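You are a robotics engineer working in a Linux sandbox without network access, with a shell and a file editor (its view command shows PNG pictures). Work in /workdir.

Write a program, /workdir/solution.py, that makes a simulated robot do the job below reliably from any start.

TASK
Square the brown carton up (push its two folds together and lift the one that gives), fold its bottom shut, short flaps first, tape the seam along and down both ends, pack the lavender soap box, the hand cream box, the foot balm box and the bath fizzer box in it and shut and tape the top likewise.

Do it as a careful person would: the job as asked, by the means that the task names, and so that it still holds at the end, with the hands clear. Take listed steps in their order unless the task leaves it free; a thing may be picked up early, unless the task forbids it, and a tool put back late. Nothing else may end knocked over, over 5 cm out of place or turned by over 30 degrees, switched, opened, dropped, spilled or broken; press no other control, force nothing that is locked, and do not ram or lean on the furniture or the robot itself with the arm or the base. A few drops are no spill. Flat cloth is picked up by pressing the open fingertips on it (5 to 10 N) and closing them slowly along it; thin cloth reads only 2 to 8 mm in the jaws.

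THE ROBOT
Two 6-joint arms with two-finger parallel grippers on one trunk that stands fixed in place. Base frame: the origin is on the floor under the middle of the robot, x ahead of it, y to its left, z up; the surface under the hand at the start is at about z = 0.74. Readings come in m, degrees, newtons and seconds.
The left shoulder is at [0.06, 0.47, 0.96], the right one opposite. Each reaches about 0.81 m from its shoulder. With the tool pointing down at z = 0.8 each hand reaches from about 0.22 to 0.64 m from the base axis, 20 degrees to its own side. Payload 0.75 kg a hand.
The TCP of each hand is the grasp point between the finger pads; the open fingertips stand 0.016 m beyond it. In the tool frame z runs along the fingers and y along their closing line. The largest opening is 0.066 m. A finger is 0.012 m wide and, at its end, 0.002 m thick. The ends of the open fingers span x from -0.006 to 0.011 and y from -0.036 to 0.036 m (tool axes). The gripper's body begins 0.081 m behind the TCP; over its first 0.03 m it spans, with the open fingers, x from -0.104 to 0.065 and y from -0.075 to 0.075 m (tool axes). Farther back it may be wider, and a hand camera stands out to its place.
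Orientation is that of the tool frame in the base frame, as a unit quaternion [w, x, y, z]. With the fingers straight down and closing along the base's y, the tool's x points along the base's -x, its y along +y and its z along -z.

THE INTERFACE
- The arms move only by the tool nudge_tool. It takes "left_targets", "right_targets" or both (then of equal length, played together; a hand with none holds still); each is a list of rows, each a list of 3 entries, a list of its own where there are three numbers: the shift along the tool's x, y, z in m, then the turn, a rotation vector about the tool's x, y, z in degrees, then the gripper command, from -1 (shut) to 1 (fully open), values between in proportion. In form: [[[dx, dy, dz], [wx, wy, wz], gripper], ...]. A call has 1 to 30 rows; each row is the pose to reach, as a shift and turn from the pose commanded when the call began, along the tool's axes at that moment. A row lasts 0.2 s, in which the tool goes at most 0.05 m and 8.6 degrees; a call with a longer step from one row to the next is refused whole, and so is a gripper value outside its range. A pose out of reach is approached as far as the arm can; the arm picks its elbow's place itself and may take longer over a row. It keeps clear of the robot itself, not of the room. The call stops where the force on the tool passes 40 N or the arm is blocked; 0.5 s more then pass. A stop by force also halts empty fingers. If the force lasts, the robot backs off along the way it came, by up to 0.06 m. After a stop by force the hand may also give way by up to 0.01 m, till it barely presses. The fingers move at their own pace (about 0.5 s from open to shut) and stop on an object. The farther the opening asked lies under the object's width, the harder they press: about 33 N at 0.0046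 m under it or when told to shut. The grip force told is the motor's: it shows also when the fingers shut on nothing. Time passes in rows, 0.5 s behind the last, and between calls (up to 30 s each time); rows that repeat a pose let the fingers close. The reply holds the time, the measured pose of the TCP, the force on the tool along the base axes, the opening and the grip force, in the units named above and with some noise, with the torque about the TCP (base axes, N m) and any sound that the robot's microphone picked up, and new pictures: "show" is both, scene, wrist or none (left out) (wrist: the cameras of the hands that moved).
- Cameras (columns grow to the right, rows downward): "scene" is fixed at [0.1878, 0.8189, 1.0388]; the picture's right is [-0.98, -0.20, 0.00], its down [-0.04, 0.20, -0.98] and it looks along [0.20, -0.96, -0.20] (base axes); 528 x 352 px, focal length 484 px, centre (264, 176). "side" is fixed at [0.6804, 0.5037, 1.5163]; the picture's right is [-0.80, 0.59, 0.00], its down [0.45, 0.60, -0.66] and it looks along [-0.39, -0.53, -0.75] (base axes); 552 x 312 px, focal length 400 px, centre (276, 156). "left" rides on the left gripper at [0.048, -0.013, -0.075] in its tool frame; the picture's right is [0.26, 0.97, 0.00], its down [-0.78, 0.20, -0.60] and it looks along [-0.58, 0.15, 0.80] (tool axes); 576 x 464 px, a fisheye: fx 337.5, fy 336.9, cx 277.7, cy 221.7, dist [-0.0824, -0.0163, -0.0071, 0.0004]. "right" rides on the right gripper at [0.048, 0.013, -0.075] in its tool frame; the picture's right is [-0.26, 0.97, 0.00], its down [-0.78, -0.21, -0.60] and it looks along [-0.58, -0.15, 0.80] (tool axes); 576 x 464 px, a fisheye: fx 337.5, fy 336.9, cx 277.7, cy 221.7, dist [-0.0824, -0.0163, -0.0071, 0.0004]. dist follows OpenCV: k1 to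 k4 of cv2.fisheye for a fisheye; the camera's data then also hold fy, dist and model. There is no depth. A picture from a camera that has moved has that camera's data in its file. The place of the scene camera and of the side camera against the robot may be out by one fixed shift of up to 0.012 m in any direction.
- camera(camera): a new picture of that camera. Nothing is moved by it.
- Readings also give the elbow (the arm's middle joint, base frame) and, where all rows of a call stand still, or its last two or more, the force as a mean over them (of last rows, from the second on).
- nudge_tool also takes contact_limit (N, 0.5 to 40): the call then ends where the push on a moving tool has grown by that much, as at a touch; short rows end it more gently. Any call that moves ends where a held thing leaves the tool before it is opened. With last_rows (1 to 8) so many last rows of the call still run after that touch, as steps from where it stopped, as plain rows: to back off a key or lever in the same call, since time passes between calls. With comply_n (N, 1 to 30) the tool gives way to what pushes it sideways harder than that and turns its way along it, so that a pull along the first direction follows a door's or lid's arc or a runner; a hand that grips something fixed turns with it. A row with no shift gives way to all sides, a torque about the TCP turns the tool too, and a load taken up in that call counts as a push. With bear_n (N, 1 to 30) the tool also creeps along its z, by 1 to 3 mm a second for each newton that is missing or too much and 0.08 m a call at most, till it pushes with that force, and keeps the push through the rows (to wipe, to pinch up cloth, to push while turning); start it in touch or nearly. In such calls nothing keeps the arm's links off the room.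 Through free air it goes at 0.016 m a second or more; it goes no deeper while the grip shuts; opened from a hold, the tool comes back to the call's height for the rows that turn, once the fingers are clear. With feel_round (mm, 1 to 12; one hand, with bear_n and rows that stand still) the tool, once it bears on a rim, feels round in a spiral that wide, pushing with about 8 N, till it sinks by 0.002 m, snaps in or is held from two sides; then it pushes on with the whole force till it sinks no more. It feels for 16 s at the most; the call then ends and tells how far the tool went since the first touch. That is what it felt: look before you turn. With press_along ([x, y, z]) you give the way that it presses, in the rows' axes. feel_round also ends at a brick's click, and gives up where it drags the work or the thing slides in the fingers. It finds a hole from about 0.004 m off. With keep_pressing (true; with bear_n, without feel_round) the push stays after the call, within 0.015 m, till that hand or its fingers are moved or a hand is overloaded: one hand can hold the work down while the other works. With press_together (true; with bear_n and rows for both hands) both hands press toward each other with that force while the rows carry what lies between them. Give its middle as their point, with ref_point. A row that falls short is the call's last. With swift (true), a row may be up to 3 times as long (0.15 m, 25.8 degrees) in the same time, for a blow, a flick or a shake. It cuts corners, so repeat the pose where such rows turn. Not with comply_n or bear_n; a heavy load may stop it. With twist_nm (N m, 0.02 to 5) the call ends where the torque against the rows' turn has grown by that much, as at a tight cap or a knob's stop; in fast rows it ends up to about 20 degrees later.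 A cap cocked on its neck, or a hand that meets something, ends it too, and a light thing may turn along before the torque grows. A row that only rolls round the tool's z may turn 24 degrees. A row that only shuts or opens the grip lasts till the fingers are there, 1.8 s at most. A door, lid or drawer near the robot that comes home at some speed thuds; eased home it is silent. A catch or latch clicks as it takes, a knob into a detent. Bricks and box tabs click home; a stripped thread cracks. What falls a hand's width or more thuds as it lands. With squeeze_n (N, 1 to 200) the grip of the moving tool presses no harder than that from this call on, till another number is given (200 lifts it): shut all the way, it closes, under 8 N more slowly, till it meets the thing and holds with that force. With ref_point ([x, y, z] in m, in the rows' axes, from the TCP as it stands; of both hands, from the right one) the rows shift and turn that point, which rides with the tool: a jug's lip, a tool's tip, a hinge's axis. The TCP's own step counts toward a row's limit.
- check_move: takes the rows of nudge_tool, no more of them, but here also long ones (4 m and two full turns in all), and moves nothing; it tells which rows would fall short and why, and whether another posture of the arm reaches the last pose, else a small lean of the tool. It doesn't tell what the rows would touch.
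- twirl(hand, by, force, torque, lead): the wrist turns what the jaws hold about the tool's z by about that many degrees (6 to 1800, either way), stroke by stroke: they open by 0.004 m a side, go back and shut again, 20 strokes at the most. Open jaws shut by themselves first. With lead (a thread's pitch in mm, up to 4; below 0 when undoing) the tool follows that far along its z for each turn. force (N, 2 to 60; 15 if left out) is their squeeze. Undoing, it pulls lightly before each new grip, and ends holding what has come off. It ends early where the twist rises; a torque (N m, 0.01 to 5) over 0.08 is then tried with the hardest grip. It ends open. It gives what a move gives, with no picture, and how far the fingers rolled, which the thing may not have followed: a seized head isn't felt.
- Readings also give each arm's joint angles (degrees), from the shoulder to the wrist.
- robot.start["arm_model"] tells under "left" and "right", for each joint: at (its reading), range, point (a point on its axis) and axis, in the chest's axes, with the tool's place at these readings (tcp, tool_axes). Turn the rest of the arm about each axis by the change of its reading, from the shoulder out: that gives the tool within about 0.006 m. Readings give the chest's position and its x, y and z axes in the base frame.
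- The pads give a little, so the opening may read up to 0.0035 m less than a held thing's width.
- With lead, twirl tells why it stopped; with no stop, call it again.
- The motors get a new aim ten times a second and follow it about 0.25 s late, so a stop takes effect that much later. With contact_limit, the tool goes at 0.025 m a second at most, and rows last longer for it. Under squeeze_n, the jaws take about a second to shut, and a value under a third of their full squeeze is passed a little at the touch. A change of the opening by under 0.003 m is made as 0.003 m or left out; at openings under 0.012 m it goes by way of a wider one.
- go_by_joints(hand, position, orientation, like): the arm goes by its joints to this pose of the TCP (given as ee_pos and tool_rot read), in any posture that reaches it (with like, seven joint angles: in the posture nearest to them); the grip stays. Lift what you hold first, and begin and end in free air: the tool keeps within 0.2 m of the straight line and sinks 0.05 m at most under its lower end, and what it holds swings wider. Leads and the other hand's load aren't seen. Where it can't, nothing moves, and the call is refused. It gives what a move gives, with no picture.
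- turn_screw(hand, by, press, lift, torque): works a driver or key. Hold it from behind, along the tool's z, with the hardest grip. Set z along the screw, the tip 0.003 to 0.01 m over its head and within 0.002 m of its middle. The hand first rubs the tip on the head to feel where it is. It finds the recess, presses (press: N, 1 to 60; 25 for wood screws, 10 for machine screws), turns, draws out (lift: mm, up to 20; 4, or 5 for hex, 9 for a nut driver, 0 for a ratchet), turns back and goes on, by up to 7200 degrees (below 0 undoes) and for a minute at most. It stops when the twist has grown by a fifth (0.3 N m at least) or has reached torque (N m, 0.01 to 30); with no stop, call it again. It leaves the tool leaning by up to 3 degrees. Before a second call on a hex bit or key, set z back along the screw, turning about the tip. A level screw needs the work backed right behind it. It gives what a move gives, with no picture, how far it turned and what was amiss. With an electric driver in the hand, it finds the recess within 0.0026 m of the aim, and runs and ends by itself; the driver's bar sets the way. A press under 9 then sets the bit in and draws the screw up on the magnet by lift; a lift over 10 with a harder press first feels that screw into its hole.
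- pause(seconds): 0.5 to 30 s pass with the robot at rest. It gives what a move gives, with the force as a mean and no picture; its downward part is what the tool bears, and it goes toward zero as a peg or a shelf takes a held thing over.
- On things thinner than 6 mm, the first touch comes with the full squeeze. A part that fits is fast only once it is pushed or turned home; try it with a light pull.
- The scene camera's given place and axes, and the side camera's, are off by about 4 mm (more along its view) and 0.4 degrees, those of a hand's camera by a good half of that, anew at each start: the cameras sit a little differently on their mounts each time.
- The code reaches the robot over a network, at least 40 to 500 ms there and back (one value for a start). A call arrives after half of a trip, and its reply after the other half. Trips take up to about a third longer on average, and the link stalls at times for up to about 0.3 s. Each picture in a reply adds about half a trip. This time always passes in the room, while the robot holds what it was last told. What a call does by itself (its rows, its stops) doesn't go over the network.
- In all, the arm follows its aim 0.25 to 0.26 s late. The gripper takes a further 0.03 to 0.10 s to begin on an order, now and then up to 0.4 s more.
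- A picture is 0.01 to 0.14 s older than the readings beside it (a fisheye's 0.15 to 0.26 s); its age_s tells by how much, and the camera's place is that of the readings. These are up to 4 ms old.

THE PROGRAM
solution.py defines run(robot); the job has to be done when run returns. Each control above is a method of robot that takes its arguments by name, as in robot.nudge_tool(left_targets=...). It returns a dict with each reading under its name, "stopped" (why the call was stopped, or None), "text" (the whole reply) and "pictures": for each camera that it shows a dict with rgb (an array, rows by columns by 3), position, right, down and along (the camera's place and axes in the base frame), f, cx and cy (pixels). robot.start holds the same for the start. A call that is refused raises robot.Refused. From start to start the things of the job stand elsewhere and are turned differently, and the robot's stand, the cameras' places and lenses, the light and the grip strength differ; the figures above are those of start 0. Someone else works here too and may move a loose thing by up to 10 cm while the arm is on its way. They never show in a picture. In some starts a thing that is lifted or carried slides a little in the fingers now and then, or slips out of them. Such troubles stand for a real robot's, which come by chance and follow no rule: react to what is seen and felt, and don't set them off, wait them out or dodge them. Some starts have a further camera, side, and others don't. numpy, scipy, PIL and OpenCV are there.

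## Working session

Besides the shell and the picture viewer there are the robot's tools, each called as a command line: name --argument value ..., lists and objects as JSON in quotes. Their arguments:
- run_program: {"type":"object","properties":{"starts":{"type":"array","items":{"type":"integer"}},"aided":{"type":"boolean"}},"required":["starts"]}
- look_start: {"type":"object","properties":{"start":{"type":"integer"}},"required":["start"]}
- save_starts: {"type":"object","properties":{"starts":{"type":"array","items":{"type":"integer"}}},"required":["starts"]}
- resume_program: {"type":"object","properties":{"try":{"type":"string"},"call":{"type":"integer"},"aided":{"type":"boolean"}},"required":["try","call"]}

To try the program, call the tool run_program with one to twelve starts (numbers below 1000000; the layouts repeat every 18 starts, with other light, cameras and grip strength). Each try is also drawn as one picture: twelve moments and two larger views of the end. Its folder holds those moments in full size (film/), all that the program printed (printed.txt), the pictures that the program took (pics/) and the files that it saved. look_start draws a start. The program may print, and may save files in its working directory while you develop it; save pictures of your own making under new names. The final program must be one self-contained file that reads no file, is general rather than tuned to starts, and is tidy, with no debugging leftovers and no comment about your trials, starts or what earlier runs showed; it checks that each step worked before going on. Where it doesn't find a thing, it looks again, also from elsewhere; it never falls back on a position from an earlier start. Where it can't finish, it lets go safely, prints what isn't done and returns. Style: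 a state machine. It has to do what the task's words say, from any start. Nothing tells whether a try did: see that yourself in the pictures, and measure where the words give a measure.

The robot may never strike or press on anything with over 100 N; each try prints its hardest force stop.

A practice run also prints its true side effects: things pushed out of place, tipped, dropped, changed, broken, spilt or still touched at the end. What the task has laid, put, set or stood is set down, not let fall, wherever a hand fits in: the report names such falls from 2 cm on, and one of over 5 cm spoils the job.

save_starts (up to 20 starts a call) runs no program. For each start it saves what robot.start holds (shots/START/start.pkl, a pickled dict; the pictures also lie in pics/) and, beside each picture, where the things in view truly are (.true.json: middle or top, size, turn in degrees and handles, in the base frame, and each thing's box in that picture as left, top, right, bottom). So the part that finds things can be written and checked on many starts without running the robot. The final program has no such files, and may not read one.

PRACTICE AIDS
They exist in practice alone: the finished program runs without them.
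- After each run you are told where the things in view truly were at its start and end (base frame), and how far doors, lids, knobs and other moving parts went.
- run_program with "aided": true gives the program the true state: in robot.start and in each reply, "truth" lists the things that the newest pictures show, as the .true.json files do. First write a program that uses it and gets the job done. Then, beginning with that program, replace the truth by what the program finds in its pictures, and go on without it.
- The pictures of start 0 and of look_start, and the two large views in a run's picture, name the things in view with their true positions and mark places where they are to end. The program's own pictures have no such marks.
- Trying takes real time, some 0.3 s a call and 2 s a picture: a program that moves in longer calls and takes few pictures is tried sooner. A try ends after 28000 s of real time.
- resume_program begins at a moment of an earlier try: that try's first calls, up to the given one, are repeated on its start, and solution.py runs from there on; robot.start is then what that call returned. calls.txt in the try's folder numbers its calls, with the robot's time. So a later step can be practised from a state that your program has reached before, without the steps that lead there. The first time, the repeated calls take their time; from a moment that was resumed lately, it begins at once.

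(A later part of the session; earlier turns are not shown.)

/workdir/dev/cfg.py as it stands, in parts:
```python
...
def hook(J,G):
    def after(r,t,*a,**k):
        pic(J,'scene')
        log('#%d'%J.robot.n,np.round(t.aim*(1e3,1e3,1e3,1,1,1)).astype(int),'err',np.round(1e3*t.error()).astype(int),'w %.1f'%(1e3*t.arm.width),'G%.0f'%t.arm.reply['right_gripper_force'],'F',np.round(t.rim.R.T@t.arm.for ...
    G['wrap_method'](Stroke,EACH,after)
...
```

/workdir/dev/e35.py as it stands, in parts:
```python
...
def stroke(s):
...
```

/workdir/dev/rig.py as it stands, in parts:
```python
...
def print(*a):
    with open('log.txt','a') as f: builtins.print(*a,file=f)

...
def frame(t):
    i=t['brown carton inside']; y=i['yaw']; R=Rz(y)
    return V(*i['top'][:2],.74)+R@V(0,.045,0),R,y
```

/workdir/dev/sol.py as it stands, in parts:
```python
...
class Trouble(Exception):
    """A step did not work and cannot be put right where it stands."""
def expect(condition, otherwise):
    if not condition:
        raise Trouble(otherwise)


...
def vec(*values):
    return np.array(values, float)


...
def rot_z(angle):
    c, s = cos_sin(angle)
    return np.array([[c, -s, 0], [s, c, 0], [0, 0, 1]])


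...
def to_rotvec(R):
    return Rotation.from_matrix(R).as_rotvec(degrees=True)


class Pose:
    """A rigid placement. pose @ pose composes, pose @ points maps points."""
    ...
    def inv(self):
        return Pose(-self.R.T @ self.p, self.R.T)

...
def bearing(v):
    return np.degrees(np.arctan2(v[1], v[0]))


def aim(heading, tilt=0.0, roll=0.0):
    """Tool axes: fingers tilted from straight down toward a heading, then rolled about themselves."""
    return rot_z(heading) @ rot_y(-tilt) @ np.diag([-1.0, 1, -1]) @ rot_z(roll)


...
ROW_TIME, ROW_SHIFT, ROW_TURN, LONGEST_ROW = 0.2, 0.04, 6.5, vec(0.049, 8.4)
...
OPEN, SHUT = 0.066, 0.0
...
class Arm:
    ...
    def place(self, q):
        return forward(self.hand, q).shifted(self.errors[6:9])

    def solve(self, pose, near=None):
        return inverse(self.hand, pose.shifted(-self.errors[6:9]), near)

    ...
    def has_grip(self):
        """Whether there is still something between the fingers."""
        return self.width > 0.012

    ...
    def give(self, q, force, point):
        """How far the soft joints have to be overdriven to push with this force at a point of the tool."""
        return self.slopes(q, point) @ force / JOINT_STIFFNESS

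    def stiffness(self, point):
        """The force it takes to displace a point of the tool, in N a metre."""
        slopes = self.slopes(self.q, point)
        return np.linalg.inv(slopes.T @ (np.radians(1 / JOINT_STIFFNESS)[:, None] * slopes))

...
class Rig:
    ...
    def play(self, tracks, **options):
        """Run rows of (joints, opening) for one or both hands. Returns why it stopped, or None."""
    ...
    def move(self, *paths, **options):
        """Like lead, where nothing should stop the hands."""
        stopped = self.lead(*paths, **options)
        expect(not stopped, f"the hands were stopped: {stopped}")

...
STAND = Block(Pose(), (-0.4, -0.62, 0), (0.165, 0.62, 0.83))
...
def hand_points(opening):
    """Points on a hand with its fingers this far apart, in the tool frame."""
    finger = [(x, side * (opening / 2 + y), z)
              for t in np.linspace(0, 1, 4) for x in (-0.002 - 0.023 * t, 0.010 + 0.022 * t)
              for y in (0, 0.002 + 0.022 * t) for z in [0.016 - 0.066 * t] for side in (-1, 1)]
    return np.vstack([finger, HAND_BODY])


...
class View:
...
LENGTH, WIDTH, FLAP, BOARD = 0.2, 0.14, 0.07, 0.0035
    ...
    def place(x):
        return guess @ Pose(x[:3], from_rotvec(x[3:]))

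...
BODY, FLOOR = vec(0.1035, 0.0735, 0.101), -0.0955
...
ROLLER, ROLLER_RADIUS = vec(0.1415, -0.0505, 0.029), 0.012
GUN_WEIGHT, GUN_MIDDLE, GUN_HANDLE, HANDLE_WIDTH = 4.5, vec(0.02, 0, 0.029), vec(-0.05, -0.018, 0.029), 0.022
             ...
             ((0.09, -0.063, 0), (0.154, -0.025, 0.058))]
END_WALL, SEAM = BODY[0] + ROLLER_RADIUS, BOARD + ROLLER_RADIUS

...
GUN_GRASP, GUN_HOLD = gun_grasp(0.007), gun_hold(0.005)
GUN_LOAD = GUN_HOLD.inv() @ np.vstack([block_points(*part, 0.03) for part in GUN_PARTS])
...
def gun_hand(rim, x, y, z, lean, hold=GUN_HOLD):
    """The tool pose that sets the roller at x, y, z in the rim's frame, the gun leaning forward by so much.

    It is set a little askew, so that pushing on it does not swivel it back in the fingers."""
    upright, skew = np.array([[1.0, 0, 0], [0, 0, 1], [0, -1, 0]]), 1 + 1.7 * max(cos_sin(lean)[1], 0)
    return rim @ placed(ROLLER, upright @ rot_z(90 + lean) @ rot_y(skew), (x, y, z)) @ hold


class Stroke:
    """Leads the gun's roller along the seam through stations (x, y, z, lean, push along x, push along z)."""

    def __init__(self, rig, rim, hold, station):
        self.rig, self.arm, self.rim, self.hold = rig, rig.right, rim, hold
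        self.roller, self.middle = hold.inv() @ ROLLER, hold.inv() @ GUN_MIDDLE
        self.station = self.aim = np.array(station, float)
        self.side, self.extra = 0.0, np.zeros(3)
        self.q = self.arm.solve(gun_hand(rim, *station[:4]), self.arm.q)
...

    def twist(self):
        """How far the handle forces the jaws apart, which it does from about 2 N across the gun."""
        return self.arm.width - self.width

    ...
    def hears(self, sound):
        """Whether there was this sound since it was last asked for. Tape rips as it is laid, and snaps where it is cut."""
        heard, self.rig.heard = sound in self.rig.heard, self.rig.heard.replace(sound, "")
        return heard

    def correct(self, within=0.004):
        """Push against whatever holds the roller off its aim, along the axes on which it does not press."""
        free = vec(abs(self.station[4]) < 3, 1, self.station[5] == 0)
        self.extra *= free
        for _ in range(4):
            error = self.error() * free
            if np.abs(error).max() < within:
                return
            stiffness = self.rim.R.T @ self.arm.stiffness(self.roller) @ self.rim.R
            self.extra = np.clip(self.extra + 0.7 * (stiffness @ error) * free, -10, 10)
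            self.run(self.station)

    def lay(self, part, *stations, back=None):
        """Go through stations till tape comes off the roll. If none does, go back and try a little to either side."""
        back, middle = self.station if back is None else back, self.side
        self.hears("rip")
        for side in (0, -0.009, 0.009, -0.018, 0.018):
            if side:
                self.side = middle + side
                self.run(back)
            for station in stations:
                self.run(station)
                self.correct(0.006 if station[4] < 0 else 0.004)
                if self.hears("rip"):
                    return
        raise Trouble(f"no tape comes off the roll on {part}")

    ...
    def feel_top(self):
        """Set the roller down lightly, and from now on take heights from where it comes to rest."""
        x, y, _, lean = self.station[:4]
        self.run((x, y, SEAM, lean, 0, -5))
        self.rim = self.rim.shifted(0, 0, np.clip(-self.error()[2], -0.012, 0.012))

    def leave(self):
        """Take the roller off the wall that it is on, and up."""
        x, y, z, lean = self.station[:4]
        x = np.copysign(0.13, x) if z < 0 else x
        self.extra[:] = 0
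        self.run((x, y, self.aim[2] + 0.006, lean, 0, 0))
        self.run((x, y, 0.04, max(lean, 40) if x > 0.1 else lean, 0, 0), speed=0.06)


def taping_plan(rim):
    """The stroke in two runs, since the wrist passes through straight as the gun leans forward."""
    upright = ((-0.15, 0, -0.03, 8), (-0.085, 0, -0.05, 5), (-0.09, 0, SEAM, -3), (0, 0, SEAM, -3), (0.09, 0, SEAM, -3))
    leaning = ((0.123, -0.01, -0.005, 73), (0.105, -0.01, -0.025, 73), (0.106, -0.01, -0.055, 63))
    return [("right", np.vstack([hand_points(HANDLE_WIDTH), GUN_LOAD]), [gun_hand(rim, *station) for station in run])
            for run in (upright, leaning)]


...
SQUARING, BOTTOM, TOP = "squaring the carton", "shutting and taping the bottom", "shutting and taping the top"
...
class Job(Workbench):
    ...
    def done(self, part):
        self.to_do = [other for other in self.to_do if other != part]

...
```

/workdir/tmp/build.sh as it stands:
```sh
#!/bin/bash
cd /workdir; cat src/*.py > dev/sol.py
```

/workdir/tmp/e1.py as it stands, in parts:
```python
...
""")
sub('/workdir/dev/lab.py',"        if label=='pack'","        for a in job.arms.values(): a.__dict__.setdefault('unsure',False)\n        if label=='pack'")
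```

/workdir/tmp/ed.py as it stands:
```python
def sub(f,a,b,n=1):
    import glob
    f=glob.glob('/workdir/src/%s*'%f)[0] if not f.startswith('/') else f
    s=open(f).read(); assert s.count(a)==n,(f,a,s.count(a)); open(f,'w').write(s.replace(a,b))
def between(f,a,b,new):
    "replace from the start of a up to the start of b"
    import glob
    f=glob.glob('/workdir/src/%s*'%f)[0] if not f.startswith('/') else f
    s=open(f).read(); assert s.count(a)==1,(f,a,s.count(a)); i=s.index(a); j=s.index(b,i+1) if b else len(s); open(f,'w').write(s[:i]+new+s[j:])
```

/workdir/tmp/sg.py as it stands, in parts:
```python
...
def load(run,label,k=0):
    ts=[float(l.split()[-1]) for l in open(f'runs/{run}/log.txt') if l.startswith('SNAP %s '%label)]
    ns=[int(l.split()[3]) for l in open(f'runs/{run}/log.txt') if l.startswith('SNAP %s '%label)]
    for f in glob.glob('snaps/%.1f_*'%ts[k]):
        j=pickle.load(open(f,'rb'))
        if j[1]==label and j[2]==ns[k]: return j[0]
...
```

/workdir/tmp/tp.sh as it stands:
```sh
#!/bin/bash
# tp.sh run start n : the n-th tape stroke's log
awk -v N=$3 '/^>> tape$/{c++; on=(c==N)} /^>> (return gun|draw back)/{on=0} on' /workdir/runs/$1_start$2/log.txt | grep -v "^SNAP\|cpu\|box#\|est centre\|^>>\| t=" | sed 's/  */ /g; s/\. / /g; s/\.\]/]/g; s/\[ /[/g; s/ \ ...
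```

```bash
cd /workdir && grep -n "def \|^class " src/80_job.py && sed -n '/def fetch_gun/,/def turn_over/p' src/80_job.py
```

```text
12:class Job(Workbench):
15:    def __init__(self, robot):
21:    def step(self, state):
32:    def done(self, part):
35:    def survey(self):
47:    def calibrate(self):
54:    def take_stock(self):
63:    def packing_place(self):
68:    def picking_ease(self, boxes, rim):
76:    def clear_tray(self):
78:        def room(tray):
96:    def squaring_ease(self, flat):
104:    def align_flat(self):
124:    def sight_flat(self):
132:    def open_flat(self):
151:    def straighten(self):
178:    def stand_up(self):
190:    def closing_ease(self, carton):
199:    def fold_short_flaps(self):
219:    def fold_long_flaps(self):
237:    def fetch_gun(self):
260:    def retake_gun(self):
265:    def tape(self):
291:    def tape_end(self):
316:    def return_gun(self):
324:    def end_stroke(self):
329:    def turn_over(self):
350:    def packing_ease(self, carton):
357:    def spread_flaps(self):
372:    def pick_box(self):
401:    def set_box(self):
421:    def clear_carton(self):
426:        def room(rim):
439:    def return_tray(self):
449:    def finish(self):
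457:    def empty_hand(self, hand):
476:    def draw_back(self):
494:    def look_again(self):
517:    def give_up(self):
526:def run(robot):
    def fetch_gun(self):
        """Take the tape gun by its handle."""
        self.find_carton()
        for _ in range(3):
            grasp = self.gun @ GUN_GRASP
            self.go("right", [grasp.shifted(0, 0, 0.09), grasp], OPEN)
            place, share = fit_gun([self.look("right")], self.gun)
            if share > 0.4 and place.gap(self.gun)[0] < 0.015:
                break
            self.find_gun([])
        else:
            raise Trouble("the tape gun does not lie where it was seen")
        self.gun, grasp = place, place @ GUN_GRASP
        self.move(right=[grasp.shifted(0, 0, 0.05), grasp.shifted(0, 0, 0.01)], speed=0.06, opening=0.046)
        self.settle("right")
        self.move(right=grasp, speed=0.025, hold=1)
        self.settle("right", within=0.003)
        self.grip("right", SHUT, 6)
        expect(abs(self.right.width - HANDLE_WIDTH) < 0.005, "the fingers are not on the gun's handle")
        self.right.holds, self.right.load, self.right.source = "tape gun", GUN_LOAD, self.gun_home @ GUN_GRASP
        self.move(right=grasp.shifted(0, 0, 0.15), speed=0.05, hold=2)
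        return "tape" if self.right.has_grip() and measure_hold(self.look("right"), self.right.pose) else "retake_gun"

    def retake_gun(self):
        """The gun has slipped in the fingers or out of them: take it afresh."""
        self.empty_hand("right")
        return "fetch_gun"

    def tape(self):
        """Lead the gun up the far wall and along the seam."""
        rim = self.carton.rim
        self.move(self.left.source, speed=0.05)
        self.go("right", taping_plan(rim)[0][2])
        hold = measure_hold(self.look("right"), self.right.pose)
        if not hold:
            return "retake_gun"
        stroke = self.stroke = Stroke(self, rim, hold, (-0.15, 0, -0.03, 8, 0, 0))
        stroke.run((-0.128, 0.006, -0.052, 8, 0, 0))
        stroke.correct()
        stroke.lay("the far end", *[(x + shift, 0.006, z, lean, 5, 0) for x, lean in ((-0.104, 7), (-0.096, 5), (-0.088, 4))
                                    for shift, z in ((0, -0.052), (0.004, -0.04))])
        x, lean = stroke.station[[0, 3]]
        stroke.lay("the far end", (x + 0.007, 0.006, -0.014, lean + 1, 5, 0), (x + 0.015, 0.006, -0.008, lean + 1, 5, 0))
        stroke.run((stroke.station[0], 0.004, 0.004, lean + 2, 5, 0), (-0.096, 0, 0.02, 3, 3, 0), (-0.094, -0.004, 0.028, -3, 0, 0))
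        stroke.correct(0.003)
        x = -0.087 + stroke.trail()
        stroke.run((x - 0.006, -0.004, 0.028, -3, 0, 0), (x, -0.004, SEAM, -3, 2, -6))
        stroke.roll(-0.005, x + 0.024, -0.036, -0.01)
        self.rise("left", height=0.075)
        self.move([hold_down(rim, 0.06), hold_down(rim, 0, 3), hold_down(rim, 0, 16)], speed=0.06, hold=1)
        stroke.roll(-0.008, 0.026, 0.06)
        stroke.expect_whole("the seam")
        return "tape_end"

    def tape_end(self):
        """Lead the gun over the near edge, down that wall, and tip it back, which cuts the tape."""
        stroke = self.stroke
        stroke.run((0.094, -0.008, stroke.station[2], -3, 1, -8), (0.096, -0.008, 0.032, 10, 0, 0), (0.094, -0.01, 0.036, 73, 0, 0))
        stroke.correct()
        stroke.feel_top()
        if stroke.hears("snap"):
            stroke.lay("the near edge", (0.07, -0.01, SEAM, 73, 0, -5))
        stroke.run((0.104, -0.01, SEAM, 73, 0, -5), (0.118, -0.008, SEAM - 0.004, 73, 0, -3), (0.121, -0.006, -0.007, 73, 0, 0))
        stroke.correct()
        stroke.lay("the near end", *[(x, -0.006, -0.012, 73, -5, 0) for x in (0.114, 0.106, 0.098, 0.09)])
        x = stroke.station[0] - 0.005
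        stroke.run((x, -0.006, -0.026, 72, -5, 0))
        stroke.correct(0.006)
        stroke.lay("the near end", (x - 0.003, -0.006, -0.052, 63, -5, 0), back=(x, -0.006, -0.014, 73, -5, 0))
        broken = stroke.hears("snap")
        for lean in (54, 45, 35, 25):
            stroke.run((x, -0.006, -0.046, lean, -5, 0))
            if stroke.hears("snap"):
                break
            stroke.correct(0.006)
        expect(not broken, "the tape has broken on the near end")
        self.done(BOTTOM if self.carton.depth == ON_FLAPS else TOP)
        return "return_gun"

    def return_gun(self):
        """Put the tape gun away and let go of the carton."""
        self.end_stroke()
        self.empty_hand("right")
        self.rise("left")
        self.left.holds = None
        return "turn_over" if self.carton.depth == ON_FLAPS else "clear_carton"

    def end_stroke(self):
        stroke, self.stroke = self.stroke, None
        if stroke:
            stroke.leave()

    def turn_over(self):
```

```bash
cd /workdir && cat tmp/td6.py && python3 tmp/td6.py | head -150
```

```text
import sys,re; sys.path.insert(0,'tmp')
from td import *
print('G | corner: x z th rot | wall: err_x twist th rot')
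for name,j,s in every('runs/08[234]*/log.txt'):
    G=np.median([int(g) for g in re.findall(r' G(\d+) ',open('runs/%s/log.txt'%name).read())] or [0])
    C=[r for r in s if r['st'][0]==121]; L=[r for r in s if r['st'][3]==-5 and r['st'][2]>=72 and r['p'][0]<121]
    o=[r for i,r in enumerate(L) if i==0 or r['st'][0]!=L[i-1]['st'][0]]
    if o and C: print(name[1:3]+'s'+name[9:],j,'G%d'%G,'th%.0f r%.0f |'%(C[-1]['th'],C[-1]['rot'][0]),' | '.join('e%d %.0f° th%.0f r%.0f%s'%(r['err'][0],-r['rot'][1],r['th'],r['rot'][0],'*'*r['rips']) for r in o))
G | corner: x z th rot | wall: err_x twist th rot
82s3 1 G33 th-0 r-2 | e4 4° th-2 r-3* | e5 7° th-6 r-6* | e3 7° th-6 r-7
83s12 1 G28 th1 r-1 | e10 5° th-2 r-3 | e9 9° th-4 r-4 | e7 9° th-2 r-4
83s12 2 G28 th1 r-2 | e11 9° th-2 r-3 | e5 8° th-2 r-3 | e3 8° th-3 r-4*
83s13 1 G33 th1 r-1 | e-1 5° th-2 r-4* | e-3 7° th-1 r-3 | e-4 9° th-2 r-4*
83s13 2 G33 th0 r-1 | e-2 4° th-1 r-2* | e-2 7° th-3 r-3* | e0 9° th-4 r-5
83s13 3 G33 th1 r0 | e-2 4° th-1 r-2* | e-4 6° th-1 r-2 | e-5 7° th-1 r-3*
83s13 4 G33 th0 r0 | e-5 2° th-1 r-2* | e-5 6° th-2 r-3* | e-2 9° th-2 r-3
83s15 1 G33 th3 r-1 | e5 6° th0 r-3 | e2 8° th-2 r-5 | e0 8° th-2 r-6*
83s15 2 G33 th2 r-0 | e6 5° th1 r-0 | e4 8° th-1 r-2 | e2 7° th-1 r-2*
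83s16 1 G25 th3 r-0 | e11 11° th-2 r-3 | e5 11° th-2 r-4 | e4 11° th-1 r-4
83s16 2 G25 th1 r-1 | e5 6° th-2 r-3 | e2 8° th-2 r-3 | e3 9° th-3 r-4
83s16 3 G25 th2 r1 | e4 4° th-1 r-2 | e5 8° th-3 r-3*
83s16 4 G25 th1 r-1 | e10 10° th-2 r-2 | e4 10° th-2 r-3 | e2 10° th-2 r-3
83s17 1 G21 th2 r-1 | e13 7° th-2 r-2* | e6 7° th-0 r-2 | e4 7° th-1 r-3
83s17 2 G21 th1 r-2 | e13 6° th-2 r-3 | e6 6° th-2 r-3 | e4 7° th-1 r-3
83s17 3 G21 th1 r-1 | e9 7° th-2 r-3 | e3 7° th-2 r-3 | e2 8° th-4 r-5
83s17 4 G21 th3 r-0 | e35 -9° th-5 r-0* | e-2 -7° th-2 r-2 | e5 -8° th-2 r-2
83s22 1 G26 th2 r-1 | e11 7° th-1 r-2 | e5 7° th-2 r-4 | e3 8° th-1 r-4
83s22 2 G26 th-4 r-8 | e13 6° th-8 r-8 | e6 7° th-6 r-8 | e4 6° th-6 r-8
83s22 3 G26 th3 r-2 | e6 6° th-1 r-5 | e3 7° th-2 r-6 | e2 8° th-2 r-6
83s22 4 G26 th3 r-0 | e0 1° th-1 r-3* | e-6 2° th-1 r-4* | e-9 8° th-2 r-5
83s22 5 G26 th2 r-1 | e9 7° th0 r-2 | e4 8° th-1 r-3* | e3 8° th-2 r-4
83s23 1 G33 th1 r1 | e-1 1° th1 r1 | e-7 1° th1 r-0 | e-6 1° th-1 r0
83s23 2 G33 th3 r1 | e0 1° th3 r1* | e-6 1° th3 r1* | e-2 2° th-1 r-0*
83s23 3 G33 th2 r-0 | e5 2° th1 r-0 | e2 4° th1 r-0* | e2 5° th0 r-1*
83s25 1 G26 th0 r-2 | e11 7° th-2 r-4 | e5 8° th-2 r-4 | e3 8° th-4 r-6
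83s25 2 G26 th-0 r-3 | e9 7° th-2 r-4* | e3 8° th-3 r-5 | e3 8° th-6 r-8
83s25 3 G26 th2 r-1 | e4 2° th0 r-2 | e1 5° th-2 r-4* | e2 7° th-2 r-4
83s25 4 G26 th1 r-1 | e8 6° th-2 r-3 | e7 9° th-3 r-4 | e4 9° th-2 r-4
83s27 1 G33 th1 r-2 | e2 2° th-1 r-3* | e-2 4° th-2 r-4 | e-3 5° th-2 r-4*
83s27 2 G33 th2 r-0 | e5 3° th2 r-0* | e-1 3° th2 r-0* | e-4 4° th2 r-0*
84s16 1 G25 th2 r1 | e7 6° th-2 r-2 | e10 11° th-5 r-5*
```

```bash
cd /workdir && bash tmp/tp.sh 085 16 1 | tail -45; sed -n '/def tape_end/,/def return_gun/p' tmp/80_job_083.py
```

```text
#277 [-128 6 -52 8 0 0] err [3 2 -1] w 21.7 G25 F [-9 -6 -2] TRUE [-127 4 -54] rot [0.2 -0.5] th 1.3
#279 [-104 6 -52 7 5 0] err [-1 4 -2] w 22.6 G25 F [-11 -5 -4] TRUE [-116 2 -53] rot [-0.2 4.3] th 1.3
#281 [-104 6 -52 7 5 0] err [-2 4 -2] w 22.8 G25 F [-11 -6 -3] TRUE [-115 3 -53] rot [-0.3 4.3] th 1.3
#283 [-104 6 -52 7 5 0] err [-3 -2 0] w 22.8 G25 F [-11 -5 -4] TRUE [-114 6 -56] rot [0.3 4.4] th 1.3
#285 [-100 6 -40 7 5 0] err [1 -6 6] w 22.9 G25 F [-6 -2 -8] TRUE [-116 11 -49] rot [0.5 5] th 1.5
#287 [-100 6 -40 7 5 0] err [0 -3 0] w 22.9 G24 F [-7 -1 -7] TRUE [-115 8 -44] rot [0.5 4.8] th 2.0
#289 [-96 6 -52 5 5 0] err [1 1 -6] w 22.9 G24 F [3 3 -5] TRUE [-115 6 -49] rot [-0.4 5.7] th 1.4 < rip>
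#291 [-96 6 -52 5 5 0] err [-1 1 -1] w 23.2 G26 F [-3 2 -3] TRUE [-114 6 -55] rot [-0.2 5.9] th 1.3
#293 [-89 6 -14 6 5 0] err [1 -1 4] w 23.7 G25 F [-6 0 -8] TRUE [-116 8 -21] rot [-0.4 7.7] th 1.8 < rip>
#295 [-89 6 -14 6 5 0] err [1 0 -1] w 23.7 G25 F [-9 -3 -4] TRUE [-114 5 -17] rot [0.2 7.5] th 2.3 < rip>
#297 [-94 -4 28 -3 0 0] err [1 -2 -5] w 21.7 G25 F [9 5 -9] TRUE [-89 2 29] rot [-1.1 -1] th 0.1 < rip>
#299 [-94 -4 28 -3 0 0] err [3 -2 -2] w 21.7 G25 F [8 5 -8] TRUE [-91 1 25] rot [-0.7 -0.8] th 0.1
#301 [-87 -4 16 -3 2 -6] err [-4 -1 -3] w 21.7 G25 F [-9 -6 6] TRUE [-76 -1 14] rot [-0.7 -1] th -0.2 < rip>
#303 [-63 -5 18 -3 1 -8] err [1 -3 0] w 21.7 G25 F [-8 -5 8] TRUE [-57 3 15] rot [-1.3 -1.3] th -0.8 < rip>
#305 [-36 -5 18 -3 1 -8] err [2 -3 0] w 21.7 G25 F [-7 -5 4] TRUE [-32 2 14] rot [-1.2 -1] th -0.6 < rip>
#307 [-10 -5 18 -3 1 -8] err [1 -2 0] w 21.7 G25 F [-6 -4 5] TRUE [-5 2 14] rot [-1.4 -0.8] th -0.6 < rip>
#311 [26 -8 18 -3 1 -8] err [1 -2 0] w 21.7 G24 F [-6 -5 4] TRUE [33 4 15] rot [-1.1 -1.7] th -0.2 < rip, rip>
#313 [60 -8 18 -3 1 -8] err [3 -1 0] w 21.7 G25 F [-5 -4 5] TRUE [65 3 14] rot [-1.2 -1.2] th -0.1 < rip>
#317 [94 -10 36 73 0 0] err [0 1 -2] w 21.7 G25 F [-2 3 -2] TRUE [90 0 31] rot [-1.3 -1.1] th 17.4 < rip>
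#319 [94 -10 16 73 0 -5] err [4 -1 -2] w 21.7 G25 F [-1 3 0] TRUE [87 2 14] rot [-0.6 -0.3] th 5.4
#321 [121 -6 -7 73 0 0] err [3 1 -5] w 21.7 G25 F [-3 4 -2] TRUE [118 6 -7] rot [-1.4 -1.4] th 0.4
#323 [121 -6 -7 73 0 0] err [1 1 -2] w 21.7 G25 F [-3 3 -3] TRUE [119 4 -9] rot [-0.8 -1.3] th 1.0
#325 [114 -6 -12 73 -5 0] err [5 0 -1] w 22.8 G25 F [4 3 -1] TRUE [118 16 -30] rot [-4.1 -5.8] th -3.4
#327 [106 -20 9 73 -5 0] err [5 -2 5] w 24.0 G25 F [4 -1 -8] TRUE [118 13 -26] rot [-7.1 -9.6] th -6.0
#329 [98 -22 13 73 -5 0] err [1 2 4] w 24.4 G25 F [5 0 -8] TRUE [119 11 -26] rot [-8.3 -11.1] th -6.8
#331 [90 -22 13 73 -5 0] err [-1 2 2] w 25.3 G25 F [6 -2 -8] TRUE [119 14 -31] rot [-9.5 -13.4] th -8.2 < rip>
#333 [85 -22 -1 72 -5 0] err [-1 3 0] w 26.0 G25 F [4 0 -1] TRUE [119 17 -47] rot [-10.7 -15.1] th -9.6 < rip>
#335 [82 -22 -27 63 -5 0] err [2 1 -2] w 26.0 G25 F [5 -6 -7] TRUE [122 18 -67] rot [-10.7 -15.6] th -9.2
#337 [85 -31 11 73 -5 0] err [5 -2 6] w 26.6 G25 F [2 4 -2] TRUE [121 15 -46] rot [-11.7 -16.8] th -10.6
#339 [82 -31 -27 63 -5 0] err [7 1 -4] w 26.6 G25 F [4 -6 -7] TRUE [120 14 -68] rot [-12 -16.7] th -10.4
#341 [85 -13 11 73 -5 0] err [4 -1 5] w 26.6 G25 F [3 -2 -3] TRUE [120 30 -45] rot [-11.3 -16.6] th -9.8
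#343 [82 -13 -27 63 -5 0] err [7 -1 -2] w 26.6 G25 F [5 -5 -6] TRUE [122 33 -71] rot [-11.7 -17.3] th -10.5
#345 [85 -40 11 73 -5 0] err [5 -3 4] w 26.7 G26 F [1 4 -4] TRUE [118 7 -44] rot [-11.8 -16.7] th -11.0
#347 [82 -40 -27 63 -5 0] err [8 0 -4] w 26.7 G25 F [4 -6 -6] TRUE [121 5 -69] rot [-11.9 -17.4] th -10.6
#349 [85 -4 11 73 -5 0] err [4 -1 8] w 26.7 G25 F [5 -6 -7] TRUE [121 42 -48] rot [-12.2 -16.9] th -11.2
#351 [82 -4 -27 63 -5 0] err [7 -2 0] w 26.7 G25 F [4 -4 -7] TRUE [121 42 -72] rot [-11.6 -16.9] th -10.6
 TROUBLE no tape comes off the roll on the near end ['step', 'tape_end', 'lay']
    def tape_end(self):
        """Lead the gun down the near wall and tip it back, which cuts the tape."""
        stroke = self.stroke
        stroke.run((0.1, stroke.station[1], -3, 1, -7), (0.096, 0.022, 30, 0, 0), (0.09, 0.028, 73, 0, 0))
        stroke.correct(ALL_AXES)
        stroke.feel_top()
        stroke.run((0.106, SEAM, 73, 0, -4), (0.118, SEAM - 0.004, 73, 0, -3), (0.121, -0.009, 73, 0, 0), speed=0.018)
        stroke.correct(ALL_AXES)
        stroke.listen("the near edge", 0)
        descent = ((0.115, -0.012, 73), (0.108, -0.022, 73), (0.105, -0.034, 72), (0.106, -0.046, 68))
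        for x, z, lean in descent + tuple((0.106, -0.058, lean) for lean in (63, 54, 45, 35, 25)):
            stroke.run((x, min(z + stroke.droop(), stroke.station[1] + 0.01 * (lean < 60)), lean, -5, 0), speed=0.015)
            if "snap" in self.heard:
                break
            stroke.correct(ALONG_WALL, 0.006)
        self.heard = self.heard.replace("snap", "") if z < -0.03 else self.heard
        stroke.listen("the near end", 1)
        expect(not stroke.bare, "there is no tape on " + " and ".join(stroke.bare))
        self.done(BOTTOM if self.carton.depth == ON_FLAPS else TOP)
        return "return_gun"

    def return_gun(self):
```

```bash
cd /workdir && grep -n "STAND" src/*.py | head; for n in 3 4 5; do echo "-- s22 #$n"; bash tmp/tp.sh 083 22 $n | awk '/\[121 /{f=1} f' | cut -c1-150 | head -14; done; python3 - <<'E'
import json,glob
f=sorted(glob.glob('/workdir/runs/085*/pics/*.true.json'))
print(len(f), f[-1:] )
if f:
    t=json.load(open(f[-1]))
    print([x for x in (t if isinstance(t,list) else t.get('things',t)) if 'gun' in str(x)][:1])
E
grep -n "class Tap" -A45 dev/lab.py | grep -n "truth" | head
```

```text
src/25_space.py:29:STAND = Block(Pose(), (-0.4, -0.62, 0), (0.165, 0.62, 0.83))
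src/70_bench.py:22:            return [STAND, self.table, LOW_THINGS]
src/70_bench.py:28:        return [STAND, self.table] + [block for name, blocks in things.items() if name not in without for block in blocks]
-- s22 #3
#736 [121 -9 73 0 0] err [1 1 -2] w 21.6 G25 F [-1 3 -2] TRUE [119 5 -6] rot [-2.5 -0.2] th 3.1
#738 [115 -12 73 -5 0] err [6 -2 -2] w 23.0 G26 F [4 -1 -2] TRUE [117 18 -27] rot [-5.4 -5.7] th -1.3
#740 [108 -12 73 -5 0] err [3 0 1] w 23.5 G26 F [7 -4 -6] TRUE [117 17 -34] rot [-5.9 -6.9] th -1.5
#742 [105 -12 72 -5 0] err [2 0 2] w 23.8 G26 F [7 -5 -6] TRUE [118 19 -38] rot [-6.3 -8.3] th -1.6
#744 [106 -15 68 -5 0] err [5 0 1] w 23.8 G26 F [5 -5 -7] TRUE [117 19 -38] rot [-6.5 -8] th -1.1
#746 [106 -27 63 -5 0] err [7 -1 0] w 23.8 G26 F [5 -5 -6] TRUE [117 22 -49] rot [-6.5 -7.9] th -1.6
#748 [106 -29 54 -5 0] err [10 -2 -1] w 23.8 G26 F [4 -5 -6] TRUE [118 21 -47] rot [-6.1 -8.2] th -0.6
#750 [106 -31 45 -5 0] err [12 -2 -2] w 23.8 G26 F [4 -5 -4] TRUE [119 21 -46] rot [-5.6 -8.5] th 1.0 < snap>
 TROUBLE there is no tape on the near end ['step', 'tape_end', 'expect']
-- s22 #4
#891 [121 -9 73 0 0] err [0 0 3] w 21.6 G26 F [-2 3 -2] TRUE [119 -1 -16] rot [-0.3 1.5] th 2.6
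#893 [115 -12 73 -5 0] err [0 -1 3] w 21.6 G26 F [5 -1 -1] TRUE [117 11 -28] rot [-3.3 -0.9] th -1.2 < rip>
#895 [108 -22 73 -5 0] err [-6 2 3] w 21.6 G26 F [7 1 0] TRUE [117 10 -40] rot [-3.8 -1.5] th -1.2 < rip>
#897 [105 -34 72 -5 0] err [-9 2 4] w 21.6 G25 F [7 0 0] TRUE [118 12 -75] rot [-4.7 -8.3] th -1.7
#899 [106 -46 68 -5 0] err [6 -4 4] w 22.8 G26 F [5 -3 -8] TRUE [118 16 -87] rot [-3.6 -9] th -1.8
#901 [106 -46 63 -5 0] err [8 -4 4] w 22.8 G26 F [5 -5 -7] TRUE [118 16 -84] rot [-3.6 -8.7] th -1.6
#903 [106 -39 54 -5 0] err [12 -7 4] w 22.8 G26 F [3 -5 -7] TRUE [118 18 -74] rot [-3.1 -8.5] th -0.5
#905 [106 -39 54 -5 0] err [10 -2 0] w 22.8 G26 F [0 1 -7] TRUE [119 15 -71] rot [-3.8 -8.5] th -0.6
#907 [106 -41 45 -5 0] err [11 1 -2] w 22.8 G26 F [1 -2 -8] TRUE [121 12 -68] rot [-3.3 -8.5] th 1.0
#909 [106 -43 35 -5 0] err [2 4 -2] w 22.8 G26 F [6 0 -3] TRUE [135 14 -65] rot [-4.1 -8.8] th 1.9
#911 [106 -46 25 -5 0] err [-9 9 -8] w 22.8 G26 F [8 -2 1] TRUE [148 14 -59] rot [-4.6 -9.1] th 3.6
#913 [106 -46 25 -5 0] err [-2 5 -9] w 23.5 G26 F [9 -5 4] TRUE [148 18 -57] rot [-5.1 -10.5] th 2.8
#915 [106 -46 25 -5 0] err [-3 2 -7] w 23.8 G26 F [10 -1 9] TRUE [152 20 -60] rot [-4.9 -11.2] th 2.6
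#917 [106 -46 25 -5 0] err [-11 3 -1] w 23.8 G27 F [9 2 7] TRUE [159 20 -65] rot [-4.7 -11] th 2.5
-- s22 #5
#1302 [121 -9 73 0 0] err [1 0 -1] w 21.6 G26 F [-3 3 -1] TRUE [122 -4 -18] rot [-1.2 -1.7] th 2.0
#1304 [115 -12 73 -5 0] err [9 -2 0] w 22.3 G26 F [3 0 -2] TRUE [117 -0 -37] rot [-1.6 -7] th 0.2
#1306 [108 -12 73 -5 0] err [4 -1 4] w 22.6 G26 F [8 -3 -8] TRUE [118 5 -45] rot [-3.3 -8] th -0.8 < rip>
#1308 [105 -16 72 -5 0] err [3 -2 3] w 22.8 G26 F [8 -4 -9] TRUE [117 9 -49] rot [-4.4 -8.4] th -2.2
#1310 [106 -26 68 -5 0] err [7 -2 2] w 22.8 G25 F [7 -4 -8] TRUE [118 16 -58] rot [-6.4 -8.7] th -4.0 < snap, rip>
 TROUBLE there is no tape on the far end and the seam ['step', 'tape_end', 'expect']
#1316 [130 -20 68 0 0] err [-1 -1 6] w 22.8 G25 F [-3 2 -3] TRUE [149 15 -55] rot [-7.1 -8.4] th -2.7
#1318 [130 40 68 0 0] err [0 0 8] w 22.8 G26 F [2 -3 -7] TRUE [151 14 1] rot [-7 -9] th -2.4
0 []
3:16-        s._r=robot; s.start=robot.start; s.Refused=robot.Refused; s.n=0; s.truth={}; s.fresh=set(); s.last=robot.start; s.verbose=True
6:19-        if r.get('pictures') and 'truth' in r:
7:20-            s.truth.update({t['name']:t for t in r['truth']}); s.fresh={t['name'] for t in r['truth']}
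37:50-    for a in job.arms.values(): a.reply={k:v for k,v in a.reply.items() if k not in('pictures','truth')}
38:51-    pickle.dump((job,label,tap.n,tap.truth),open(key(tap.last),'wb')); job.robot=tap
43:56-        job,label,tap.n,tr=pickle.load(open(nearest(robot.start),'rb')); tap.truth={**tr,**tap.truth}; job.robot=tap
```

```bash
cd /workdir && cat dev/lab.py | head -90; ls runs | tail -8; ls runs/085*
```

```text
"""dev harness: call counting, truth log, snapshots for resume_program"""
import pickle, builtins, os, time
import numpy as np
import sol
from sol import *
from PIL import Image
np.set_printoptions(precision=3,suppress=True,linewidth=170)
def log(*a):
    with open('log.txt','a') as f: builtins.print(*a,file=f)
def say(*a):
    import sys,traceback
    log('>>',*a); e=sys.exc_info()[1]
    if e is not None and not isinstance(e,Trouble): log('BUG',traceback.format_exc())
class Tap:
    def __init__(s,robot):
        s._r=robot; s.start=robot.start; s.Refused=robot.Refused; s.n=0; s.truth={}; s.fresh=set(); s.last=robot.start; s.verbose=True
        s.take(robot.start)
    def take(s,r):
        if r.get('pictures') and 'truth' in r:
            s.truth.update({t['name']:t for t in r['truth']}); s.fresh={t['name'] for t in r['truth']}
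        if 'right_ee_pos' in r: s.last=r
    def __getattr__(s,name):
        f=getattr(s._r,name)
        def g(**kw):
            s.n+=1
            try: r=f(**kw)
            except s.Refused as e:
                log('   REFUSED',s.n,name,e); raise
            s.take(r)
            if name!='camera' and getattr(s,'job',None) and not r.get('stopped'):
                with open('rec.txt','a') as f_:
                    for h,a in s.job.arms.items():
                        old=a.reply; a.reply=r; qr=a.read_joints(); a.reply=old; qs=inverse(h,a.sent,qr)
                        if qs is not None: builtins.print(s.n,int(h=='right'),*np.round(np.r_[qs,qr,r[h+'_ft_force'],r[h+'_ft_torque'],a.drift,a.trim,a.q-a.errors[:6],name=='pause'],3),file=f_)
            if name!='camera':
                extra=[l for l in r['text'].split('\n') if l.strip() and not l.startswith(('time','left_','right_','chest','left joints allow','right joints allow','stops so far'))]
                if extra and s.verbose: log('   !',s.n,' | '.join(extra)[:330])
            return r
        return g
def key(r): return '/workdir/snaps/%.1f_%s.pkl'%(r['time'],'_'.join('%.3f'%x for x in list(r['right_ee_pos'])+list(r['left_ee_pos'])))
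def nearest(r):
    import glob
    me=np.r_[r['time']*.002,r['right_ee_pos'],r['left_ee_pos']]
    def d(f):
        v=np.array([float(x) for x in os.path.basename(f)[:-4].split('_')]); v[0]*=.002
        return round(np.abs(v-me).max()/.0015),-os.path.getmtime(f)
    f=min(glob.glob('/workdir/snaps/*.pkl'),key=d); assert d(f)[0]<3,(f,d(f)); return f
def snap(job,label):
    tap=job.robot; job.wait(0.5); job.robot=None
    for a in job.arms.values(): a.reply={k:v for k,v in a.reply.items() if k not in('pictures','truth')}
    pickle.dump((job,label,tap.n,tap.truth),open(key(tap.last),'wb')); job.robot=tap
    log('SNAP',label,'call',tap.n,'t',tap.last['time'])
def begin(robot):
    tap=Tap(robot); sol.print=say
    if robot.start.get('time',0)>0:
        job,label,tap.n,tr=pickle.load(open(nearest(robot.start),'rb')); tap.truth={**tr,**tap.truth}; job.robot=tap
        for a in job.arms.values(): a.reply=robot.start
        for k,v in dict(heard='',gun_home=None,failures=Counter(),to_do=[SQUARING]*(label in('survey','calibrate','take_stock','clear_tray','align_flat','sight_flat','open_flat','straighten','stand_up'))+[BOTTOM]*(job.carton is None or job.carton.depth==ON_FLAPS and label!='turn_over')+list(job.boxes or [])+[TOP,TIDYING]).items(): job.__dict__.setdefault(k,v)
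        for a in job.arms.values(): a.__dict__.setdefault('source',(job.gun_home or job.gun)@GUN_GRASP if job.gun else None)
        for a in job.arms.values(): a.__dict__.setdefault('unsure',False)
        if label=='pack': label='pick_box'
        if job.gun_home is None: job.gun_home=job.gun
        log('resumed',label,tap.n); tap.job=job; return job,label
    tap.job=Job(tap); return tap.job,None
def st(job,tag=''):
    log('#%d t=%.1f %s'%(job.robot.n,job.robot.last['time'],tag),*['%s e%s %.1f° F%s w%.1f'%(h[0],np.round((a.pose.p-a.target.p)*1e3,1),a.pose.gap(a.target)[1],np.round(a.force,1),a.width*1e3) for h,a in job.arms.items()])
def pic(job,cam,name=None):
    p=job.robot.camera(camera=cam)['pictures'][cam]
    Image.fromarray(p['rgb']).save('v_%03d_%s.png'%(job.robot.n,name or cam)); return p
def carton(job,cams=('side',),tag=''):
    fr=set(); tap=job.robot
    for c in cams: pic(job,c,c+('_'+tag if tag else '')); fr|=tap.fresh
    t=tap.truth; c=t.get('brown carton',{})
    log('   carton#%d'%tap.n,tag,'' if 'brown carton' in fr else 'STALE',c.get('centre'),c.get('yaw'),c.get('tilt'),' '.join('%s=%d'%(''.join(w[0] for w in n.split()[2:]),t[n]['now']) for n in sorted(fr) if 'now' in t[n]))
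def keep(view,name):
    Image.fromarray(view.rgb).save('v_%s.png'%name); pickle.dump(view,open('v_%s.pkl'%name,'wb'))
def true_flat(job):
    i=job.robot.truth['brown carton inside']
    return on_table(*i['top'][:2],i['yaw'])@Pose((0,.045,0))
def steps(job,state,until=None):
    """run the state machine with a snapshot before each state"""
    first=True
    while state is not None and state!=until:
        if not first: snap(job,state)
        first=False; t0=time.process_time()
        state=job.step(state); log('   cpu %.1f'%(time.process_time()-t0))
    if state is not None: snap(job,state)
    return state
def truth_things(job,off=(-.003,-.008,0)):
    t=job.robot.truth; job.things={}
083_start18
083_start22
083_start23
083_start24
083_start25
083_start27
084_start16
085_start16
calls.txt
film
film.png
log.txt
pics
printed.txt
rec.txt
solution.py
v_277_scene.png
v_279_scene.png
v_281_scene.png
v_283_scene.png
v_285_scene.png
v_287_scene.png
v_289_scene.png
v_291_scene.png
v_293_scene.png
v_295_scene.png
v_297_scene.png
v_299_scene.png
v_301_scene.png
v_303_scene.png
v_305_scene.png
v_307_scene.png
v_311_scene.png
v_313_scene.png
v_317_scene.png
v_319_scene.png
v_321_scene.png
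v_323_scene.png
v_325_scene.png
v_327_scene.png
v_329_scene.png
v_331_scene.png
v_333_scene.png
v_335_scene.png
v_337_scene.png
v_339_scene.png
v_341_scene.png
v_343_scene.png
v_345_scene.png
v_347_scene.png
v_349_scene.png
v_351_scene.png
v_352_tape_end.png
```

```bash
cd /workdir && cp src/65_gun.py tmp/65_gun_085.py && cp src/80_job.py tmp/80_job_085.py && cat tmp/ed.py && sed -n 1,40p src/25_space.py && grep SNAP runs/085_start16/log.txt && python3 - <<'E'
import sys; sys.path.insert(0,'dev')
from sol import *
rim=Pose((0.36,-0.05,0.8445),rot_z(180))
H=gun_hand(rim,0.1155,0,-0.012,73)
for t in (0,7,-7):
    h=GUN_HOLD@Pose(R=rot_z(t))
    print(t,np.round(1e3*(rim.inv()@(H@(h.inv()@ROLLER)))))
pts=np.vstack([hand_points(HANDLE_WIDTH),GUN_LOAD])
for z,L in ((0.0155,82),(-.007,77.3),(-.012,76.2),(-.026,72.9),(-.046,68.3),(-.025,73)):
    o=[]
    for t in (0,10,-10):
        P=gun_hand(rim,0.11,0,z,L,GUN_HOLD@Pose(R=rot_z(t)))@hand_points(HANDLE_WIDTH)
        o.append(P[P[:,0]<.18][:,2].min())
    print(z,L,np.round(o,4))
E
```

```text
def sub(f,a,b,n=1):
    import glob
    f=glob.glob('/workdir/src/%s*'%f)[0] if not f.startswith('/') else f
    s=open(f).read(); assert s.count(a)==n,(f,a,s.count(a)); open(f,'w').write(s.replace(a,b))
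def between(f,a,b,new):
    "replace from the start of a up to the start of b"
    import glob
    f=glob.glob('/workdir/src/%s*'%f)[0] if not f.startswith('/') else f
    s=open(f).read(); assert s.count(a)==1,(f,a,s.count(a)); i=s.index(a); j=s.index(b,i+1) if b else len(s); open(f,'w').write(s[:i]+new+s[j:])


# --------------------------------------------------------------- free space

def block_points(low, high, spacing=0.025):
    """Points on the faces of a block."""
    axes = [np.linspace(a, b, 2 + int((b - a) / spacing)) for a, b in zip(low, high)]
    points = np.stack(np.meshgrid(*axes), -1).reshape(-1, 3)
    return points[np.any((points == low) | (points == high), axis=1)]


def corners_of(low, high):
    return np.array(list(product(*zip(low, high))), float)


class Block:
    """An obstacle: a block between two corners in a frame."""

    def __init__(self, frame, low, high):
        self.to_local, self.low, self.high = frame.inv(), np.array(low, float), np.array(high, float)

    def distance(self, points):
        local = self.to_local @ points
        beyond = np.maximum(self.low - local, local - self.high)
        return (np.linalg.norm(np.maximum(beyond, 0), axis=-1) + np.minimum(beyond.max(-1), 0)).min()


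TABLE_TOP = Block(Pose(), (-1, -2, 0), (2, 2, TABLE))
STAND = Block(Pose(), (-0.4, -0.62, 0), (0.165, 0.62, 0.83))
HAND_BODY = np.vstack([block_points(*corners) for corners in (
    ((-0.017, -0.075, -0.1), (0.026, 0.075, -0.072)), ((0.03, -0.022, -0.085), (0.065, 0.022, -0.065)),
    ((-0.104, -0.03, -0.125), (-0.05, 0.03, -0.083)), ((-0.035, -0.035, -0.2), (0.035, 0.035, -0.1)))])


def hand_points(opening):
    """Points on a hand with its fingers this far apart, in the tool frame."""
    finger = [(x, side * (opening / 2 + y), z)
              for t in np.linspace(0, 1, 4) for x in (-0.002 - 0.023 * t, 0.010 + 0.022 * t)
              for y in (0, 0.002 + 0.022 * t) for z in [0.016 - 0.066 * t] for side in (-1, 1)]
    return np.vstack([finger, HAND_BODY])
SNAP tape_end call 314 t 674.6
SNAP draw_back call 355 t 740.4
0 [115.   0. -12.]
7 [107.   1.   7.]
-7 [126.  -3. -30.]
0.0155 82 [0.8492 0.849  0.8493]
-0.007 77.3 [0.8455 0.8462 0.8471]
-0.012 76.2 [0.8449 0.8458 0.8463]
-0.026 72.9 [0.844  0.8456 0.8448]
-0.046 68.3 [0.8422 0.8447 0.842 ]
-0.025 73 [0.8446 0.8462 0.8454]
```

```bash
cd /workdir/tmp && python3 - <<'E'
from ed import *
sub('65','END_WALL, SEAM = BODY[0] + ROLLER_RADIUS, BOARD + ROLLER_RADIUS','SEAM = BOARD + ROLLER_RADIUS')
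between('65','class Stroke:','    def twist(self):','''def steepest_lean(rim, z):
    """How far the gun may lean with its roller at this height before the hand meets the robot's stand."""
    return min(np.degrees(np.arccos((STAND.high[2] + 0.015 - rim.p[2] - z) / 0.253)) - 11, FULL_LEAN)


class Stroke:
    """Leads the gun's roller along the seam through stations (x, y, z, lean, push along x, push along z)."""

    def __init__(self, rig, rim, hold, station):
        self.rig, self.arm, self.rim, self.hold = rig, rig.right, rim, hold
        self.station, self.aim = np.array(station, float), np.r_[station, 0]
        self.side, self.droop, self.extra = 0.0, 0.0, np.zeros(3)
        self.q = self.arm.solve(gun_hand(rim, *station[:4]), self.arm.q)
        self.width, rig.heard = self.arm.width, ""

    def seat(self, droop):
        """The tool's pose in the gun's frame, and the roller in the tool's, where the gun has drooped by so many degrees."""
        hold = self.hold @ Pose(R=rot_z(-droop))
        return hold, hold.inv() @ ROLLER

    def posture(self, aim):
        """Joint angles that put the roller in place and, near a straight wrist, give up a little of the gun's bearing."""
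        hold, roller = self.seat(aim[6])
        wanted, last = gun_hand(self.rim, *aim[:4], hold), self.q

        def misfit(q):
            tool = self.arm.place(q)
            return np.r_[(tool @ roller - wanted @ roller) / 0.0003, to_rotvec(wanted.R.T @ tool.R) / 3,
                         (q - last) / vec(30, 30, 30, 2.5, 30, 30)]

        self.q = least_squares(misfit, last).x
        push = self.rim.R @ (vec(aim[4], 0, aim[5]) + self.extra)
        return self.q + self.arm.give(self.q, vec(0, 0, GUN_WEIGHT), hold.inv() @ GUN_MIDDLE) + self.arm.give(self.q, push, roller)

    def run(self, *stations, speed=0.02):
        """Go through stations in one move."""
        track = []
        for station in stations:
            last, self.station = self.aim, np.array(station, float)
            self.aim = np.r_[self.station + (0, self.side, 0, 0, 0, 0), self.droop]
            self.aim[3] = min(self.aim[3], steepest_lean(self.rim, self.aim[2]))
            step = np.abs(self.aim - last)
            count = max(np.linalg.norm(step[:3]) / speed / ROW_TIME, step[3] / 12 / ROW_TIME, step[4:].max() / 2, 1)
            track += [self.posture(aim) for aim in np.linspace(last, self.aim, 1 + int(np.ceil(count)))[1:]]
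        stopped = self.rig.play({"right": [(q, SHUT) for q in track + track[-1:]]})
        expect(not stopped, f"the tape gun was stopped: {stopped}")
        expect(self.arm.has_grip(), "the tape gun has slipped out of the fingers")
        self.width = min(self.width, self.arm.width)

    def error(self):
        """From where the roller would be in an unyielding grip to where it is aimed, in the rim's frame."""
        return self.aim[:3] - self.rim.inv() @ (self.arm.pose @ self.seat(self.aim[6])[1])

''')
sub('65','self.arm.stiffness(self.roller)','self.arm.stiffness(self.seat(self.aim[6])[1])')
sub('65','SEAM = BOARD + ROLLER_RADIUS','SEAM, FULL_LEAN = BOARD + ROLLER_RADIUS, 82')
sub('65','''                self.correct(0.006 if station[4] < 0 else 0.004)
''','''                self.correct()
''')
sub('65','''    def lay(self, part, *stations, back=None):''','''    def lay(self, part, *stations):''')
sub('65','''self.station if back is None else back, self.side''','''self.station, self.side''')
sub('65','''    def leave(self):''','''    def descend(self, y):
        """Down the near wall till tape has come off there. The gun droops as it is pressed on, and the wrist makes up for that."""
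        rips = 0
        for x, side in ((0.113, 0), (0.108, 0), (0.104, -0.009), (0.104, 0.009), (0.098, 0)):
            self.side = side
            if self.station[4] < 0:
                self.run((0.124, y, self.station[2], FULL_LEAN, 0, 0))
            self.run((0.122, y, -0.008, FULL_LEAN, 0, 0))
            self.correct()
            self.hears("rip")
            for depth, z in ((0, -0.01), (0.002, -0.029), (0.003, -0.047)):
                self.run((x - depth, y, z, FULL_LEAN, -5, 0))
                self.droop = np.interp(self.twist(), (0.0002, 0.0006, 0.005), (0, 6.5, 20))
                ripped = self.hears("rip")
                rips += ripped
            if ripped or rips > 1:
                return
        raise Trouble("no tape comes off the roll on the near end")

    def leave(self):''')
sub('65','''    leaning = ((0.123, -0.01, -0.005, 73), (0.105, -0.01, -0.025, 73), (0.106, -0.01, -0.055, 63))
''','''    leaning = [(x, -0.01, z, steepest_lean(rim, z)) for x, z in ((0.094, SEAM), (0.123, -0.008), (0.105, -0.025), (0.106, -0.05))]
''')
between('80','        stroke.run((0.094, -0.008, stroke.station[2]','        self.done(BOTTOM if','''        stroke.run((0.094, -0.008, stroke.station[2], -3, 1, -8), (0.096, -0.008, 0.032, 10, 0, 0), (0.094, -0.01, 0.036, FULL_LEAN, 0, 0))
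        stroke.correct()
        stroke.feel_top()
        if stroke.hears("snap"):
            stroke.lay("the near edge", (0.07, -0.01, SEAM, FULL_LEAN, 0, -5))
        stroke.run((0.104, -0.01, SEAM, FULL_LEAN, 0, -5), (0.118, -0.012, SEAM - 0.004, FULL_LEAN, 0, -3))
        stroke.descend(-0.014)
        broken = stroke.hears("snap")
        for lean in (54, 45, 35, 25):
            stroke.run((stroke.station[0], -0.014, -0.046, lean, -3, 0))
            if stroke.hears("snap"):
                break
            stroke.correct(0.006)
        expect(not broken, "the tape has broken on the near end")
''')
E
cd .. && bash tmp/build.sh && sed -i 's/np.round(t.aim\*(1e3,1e3,1e3,1,1,1))/np.round(t.aim*(1e3,1e3,1e3,1,1,1,1))/' dev/cfg.py && python3 - <<'E'
import re
s=open('/workdir/dev/lab.py').read()
if 'droop' not in s:
    s=s.replace("        if label=='pack'","        if getattr(job,'stroke',None) and len(job.stroke.aim)==6: job.stroke.aim=np.r_[job.stroke.aim,0]; job.stroke.droop=0.\n        if label=='pack'")
    open('/workdir/dev/lab.py','w').write(s)
E
python3 dev/dry.py 053 1 2>&1 | tail -12; cat solution.py
```

```text
  align_flat cpu 4 robot 0 
  sight_flat cpu 0 robot 4 1.0
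  open_flat cpu 0 robot 41 
  straighten cpu 0 robot 34 
    pinched to [ 0.38  -0.1    0.909] -70
  stand_up cpu 1 robot 28 
  fold_short_flaps cpu 0 robot 34 
    pinched to [ 0.395 -0.08   0.91 ] 167
    carry [ 0.38  -0.1    0.911] 110 -> [ 0.395 -0.08   0.911] 167 goal [ 0.395 -0.08   0.911] 167
  fold_long_flaps cpu 1 robot 64 1.0
  fetch_gun cpu 0 robot 30 
  TROUBLE in tape no tape comes off the roll on the far end
import sys
sys.dont_write_bytecode=True
sys.path.insert(0,'/workdir/dev')
from g1 import run
```

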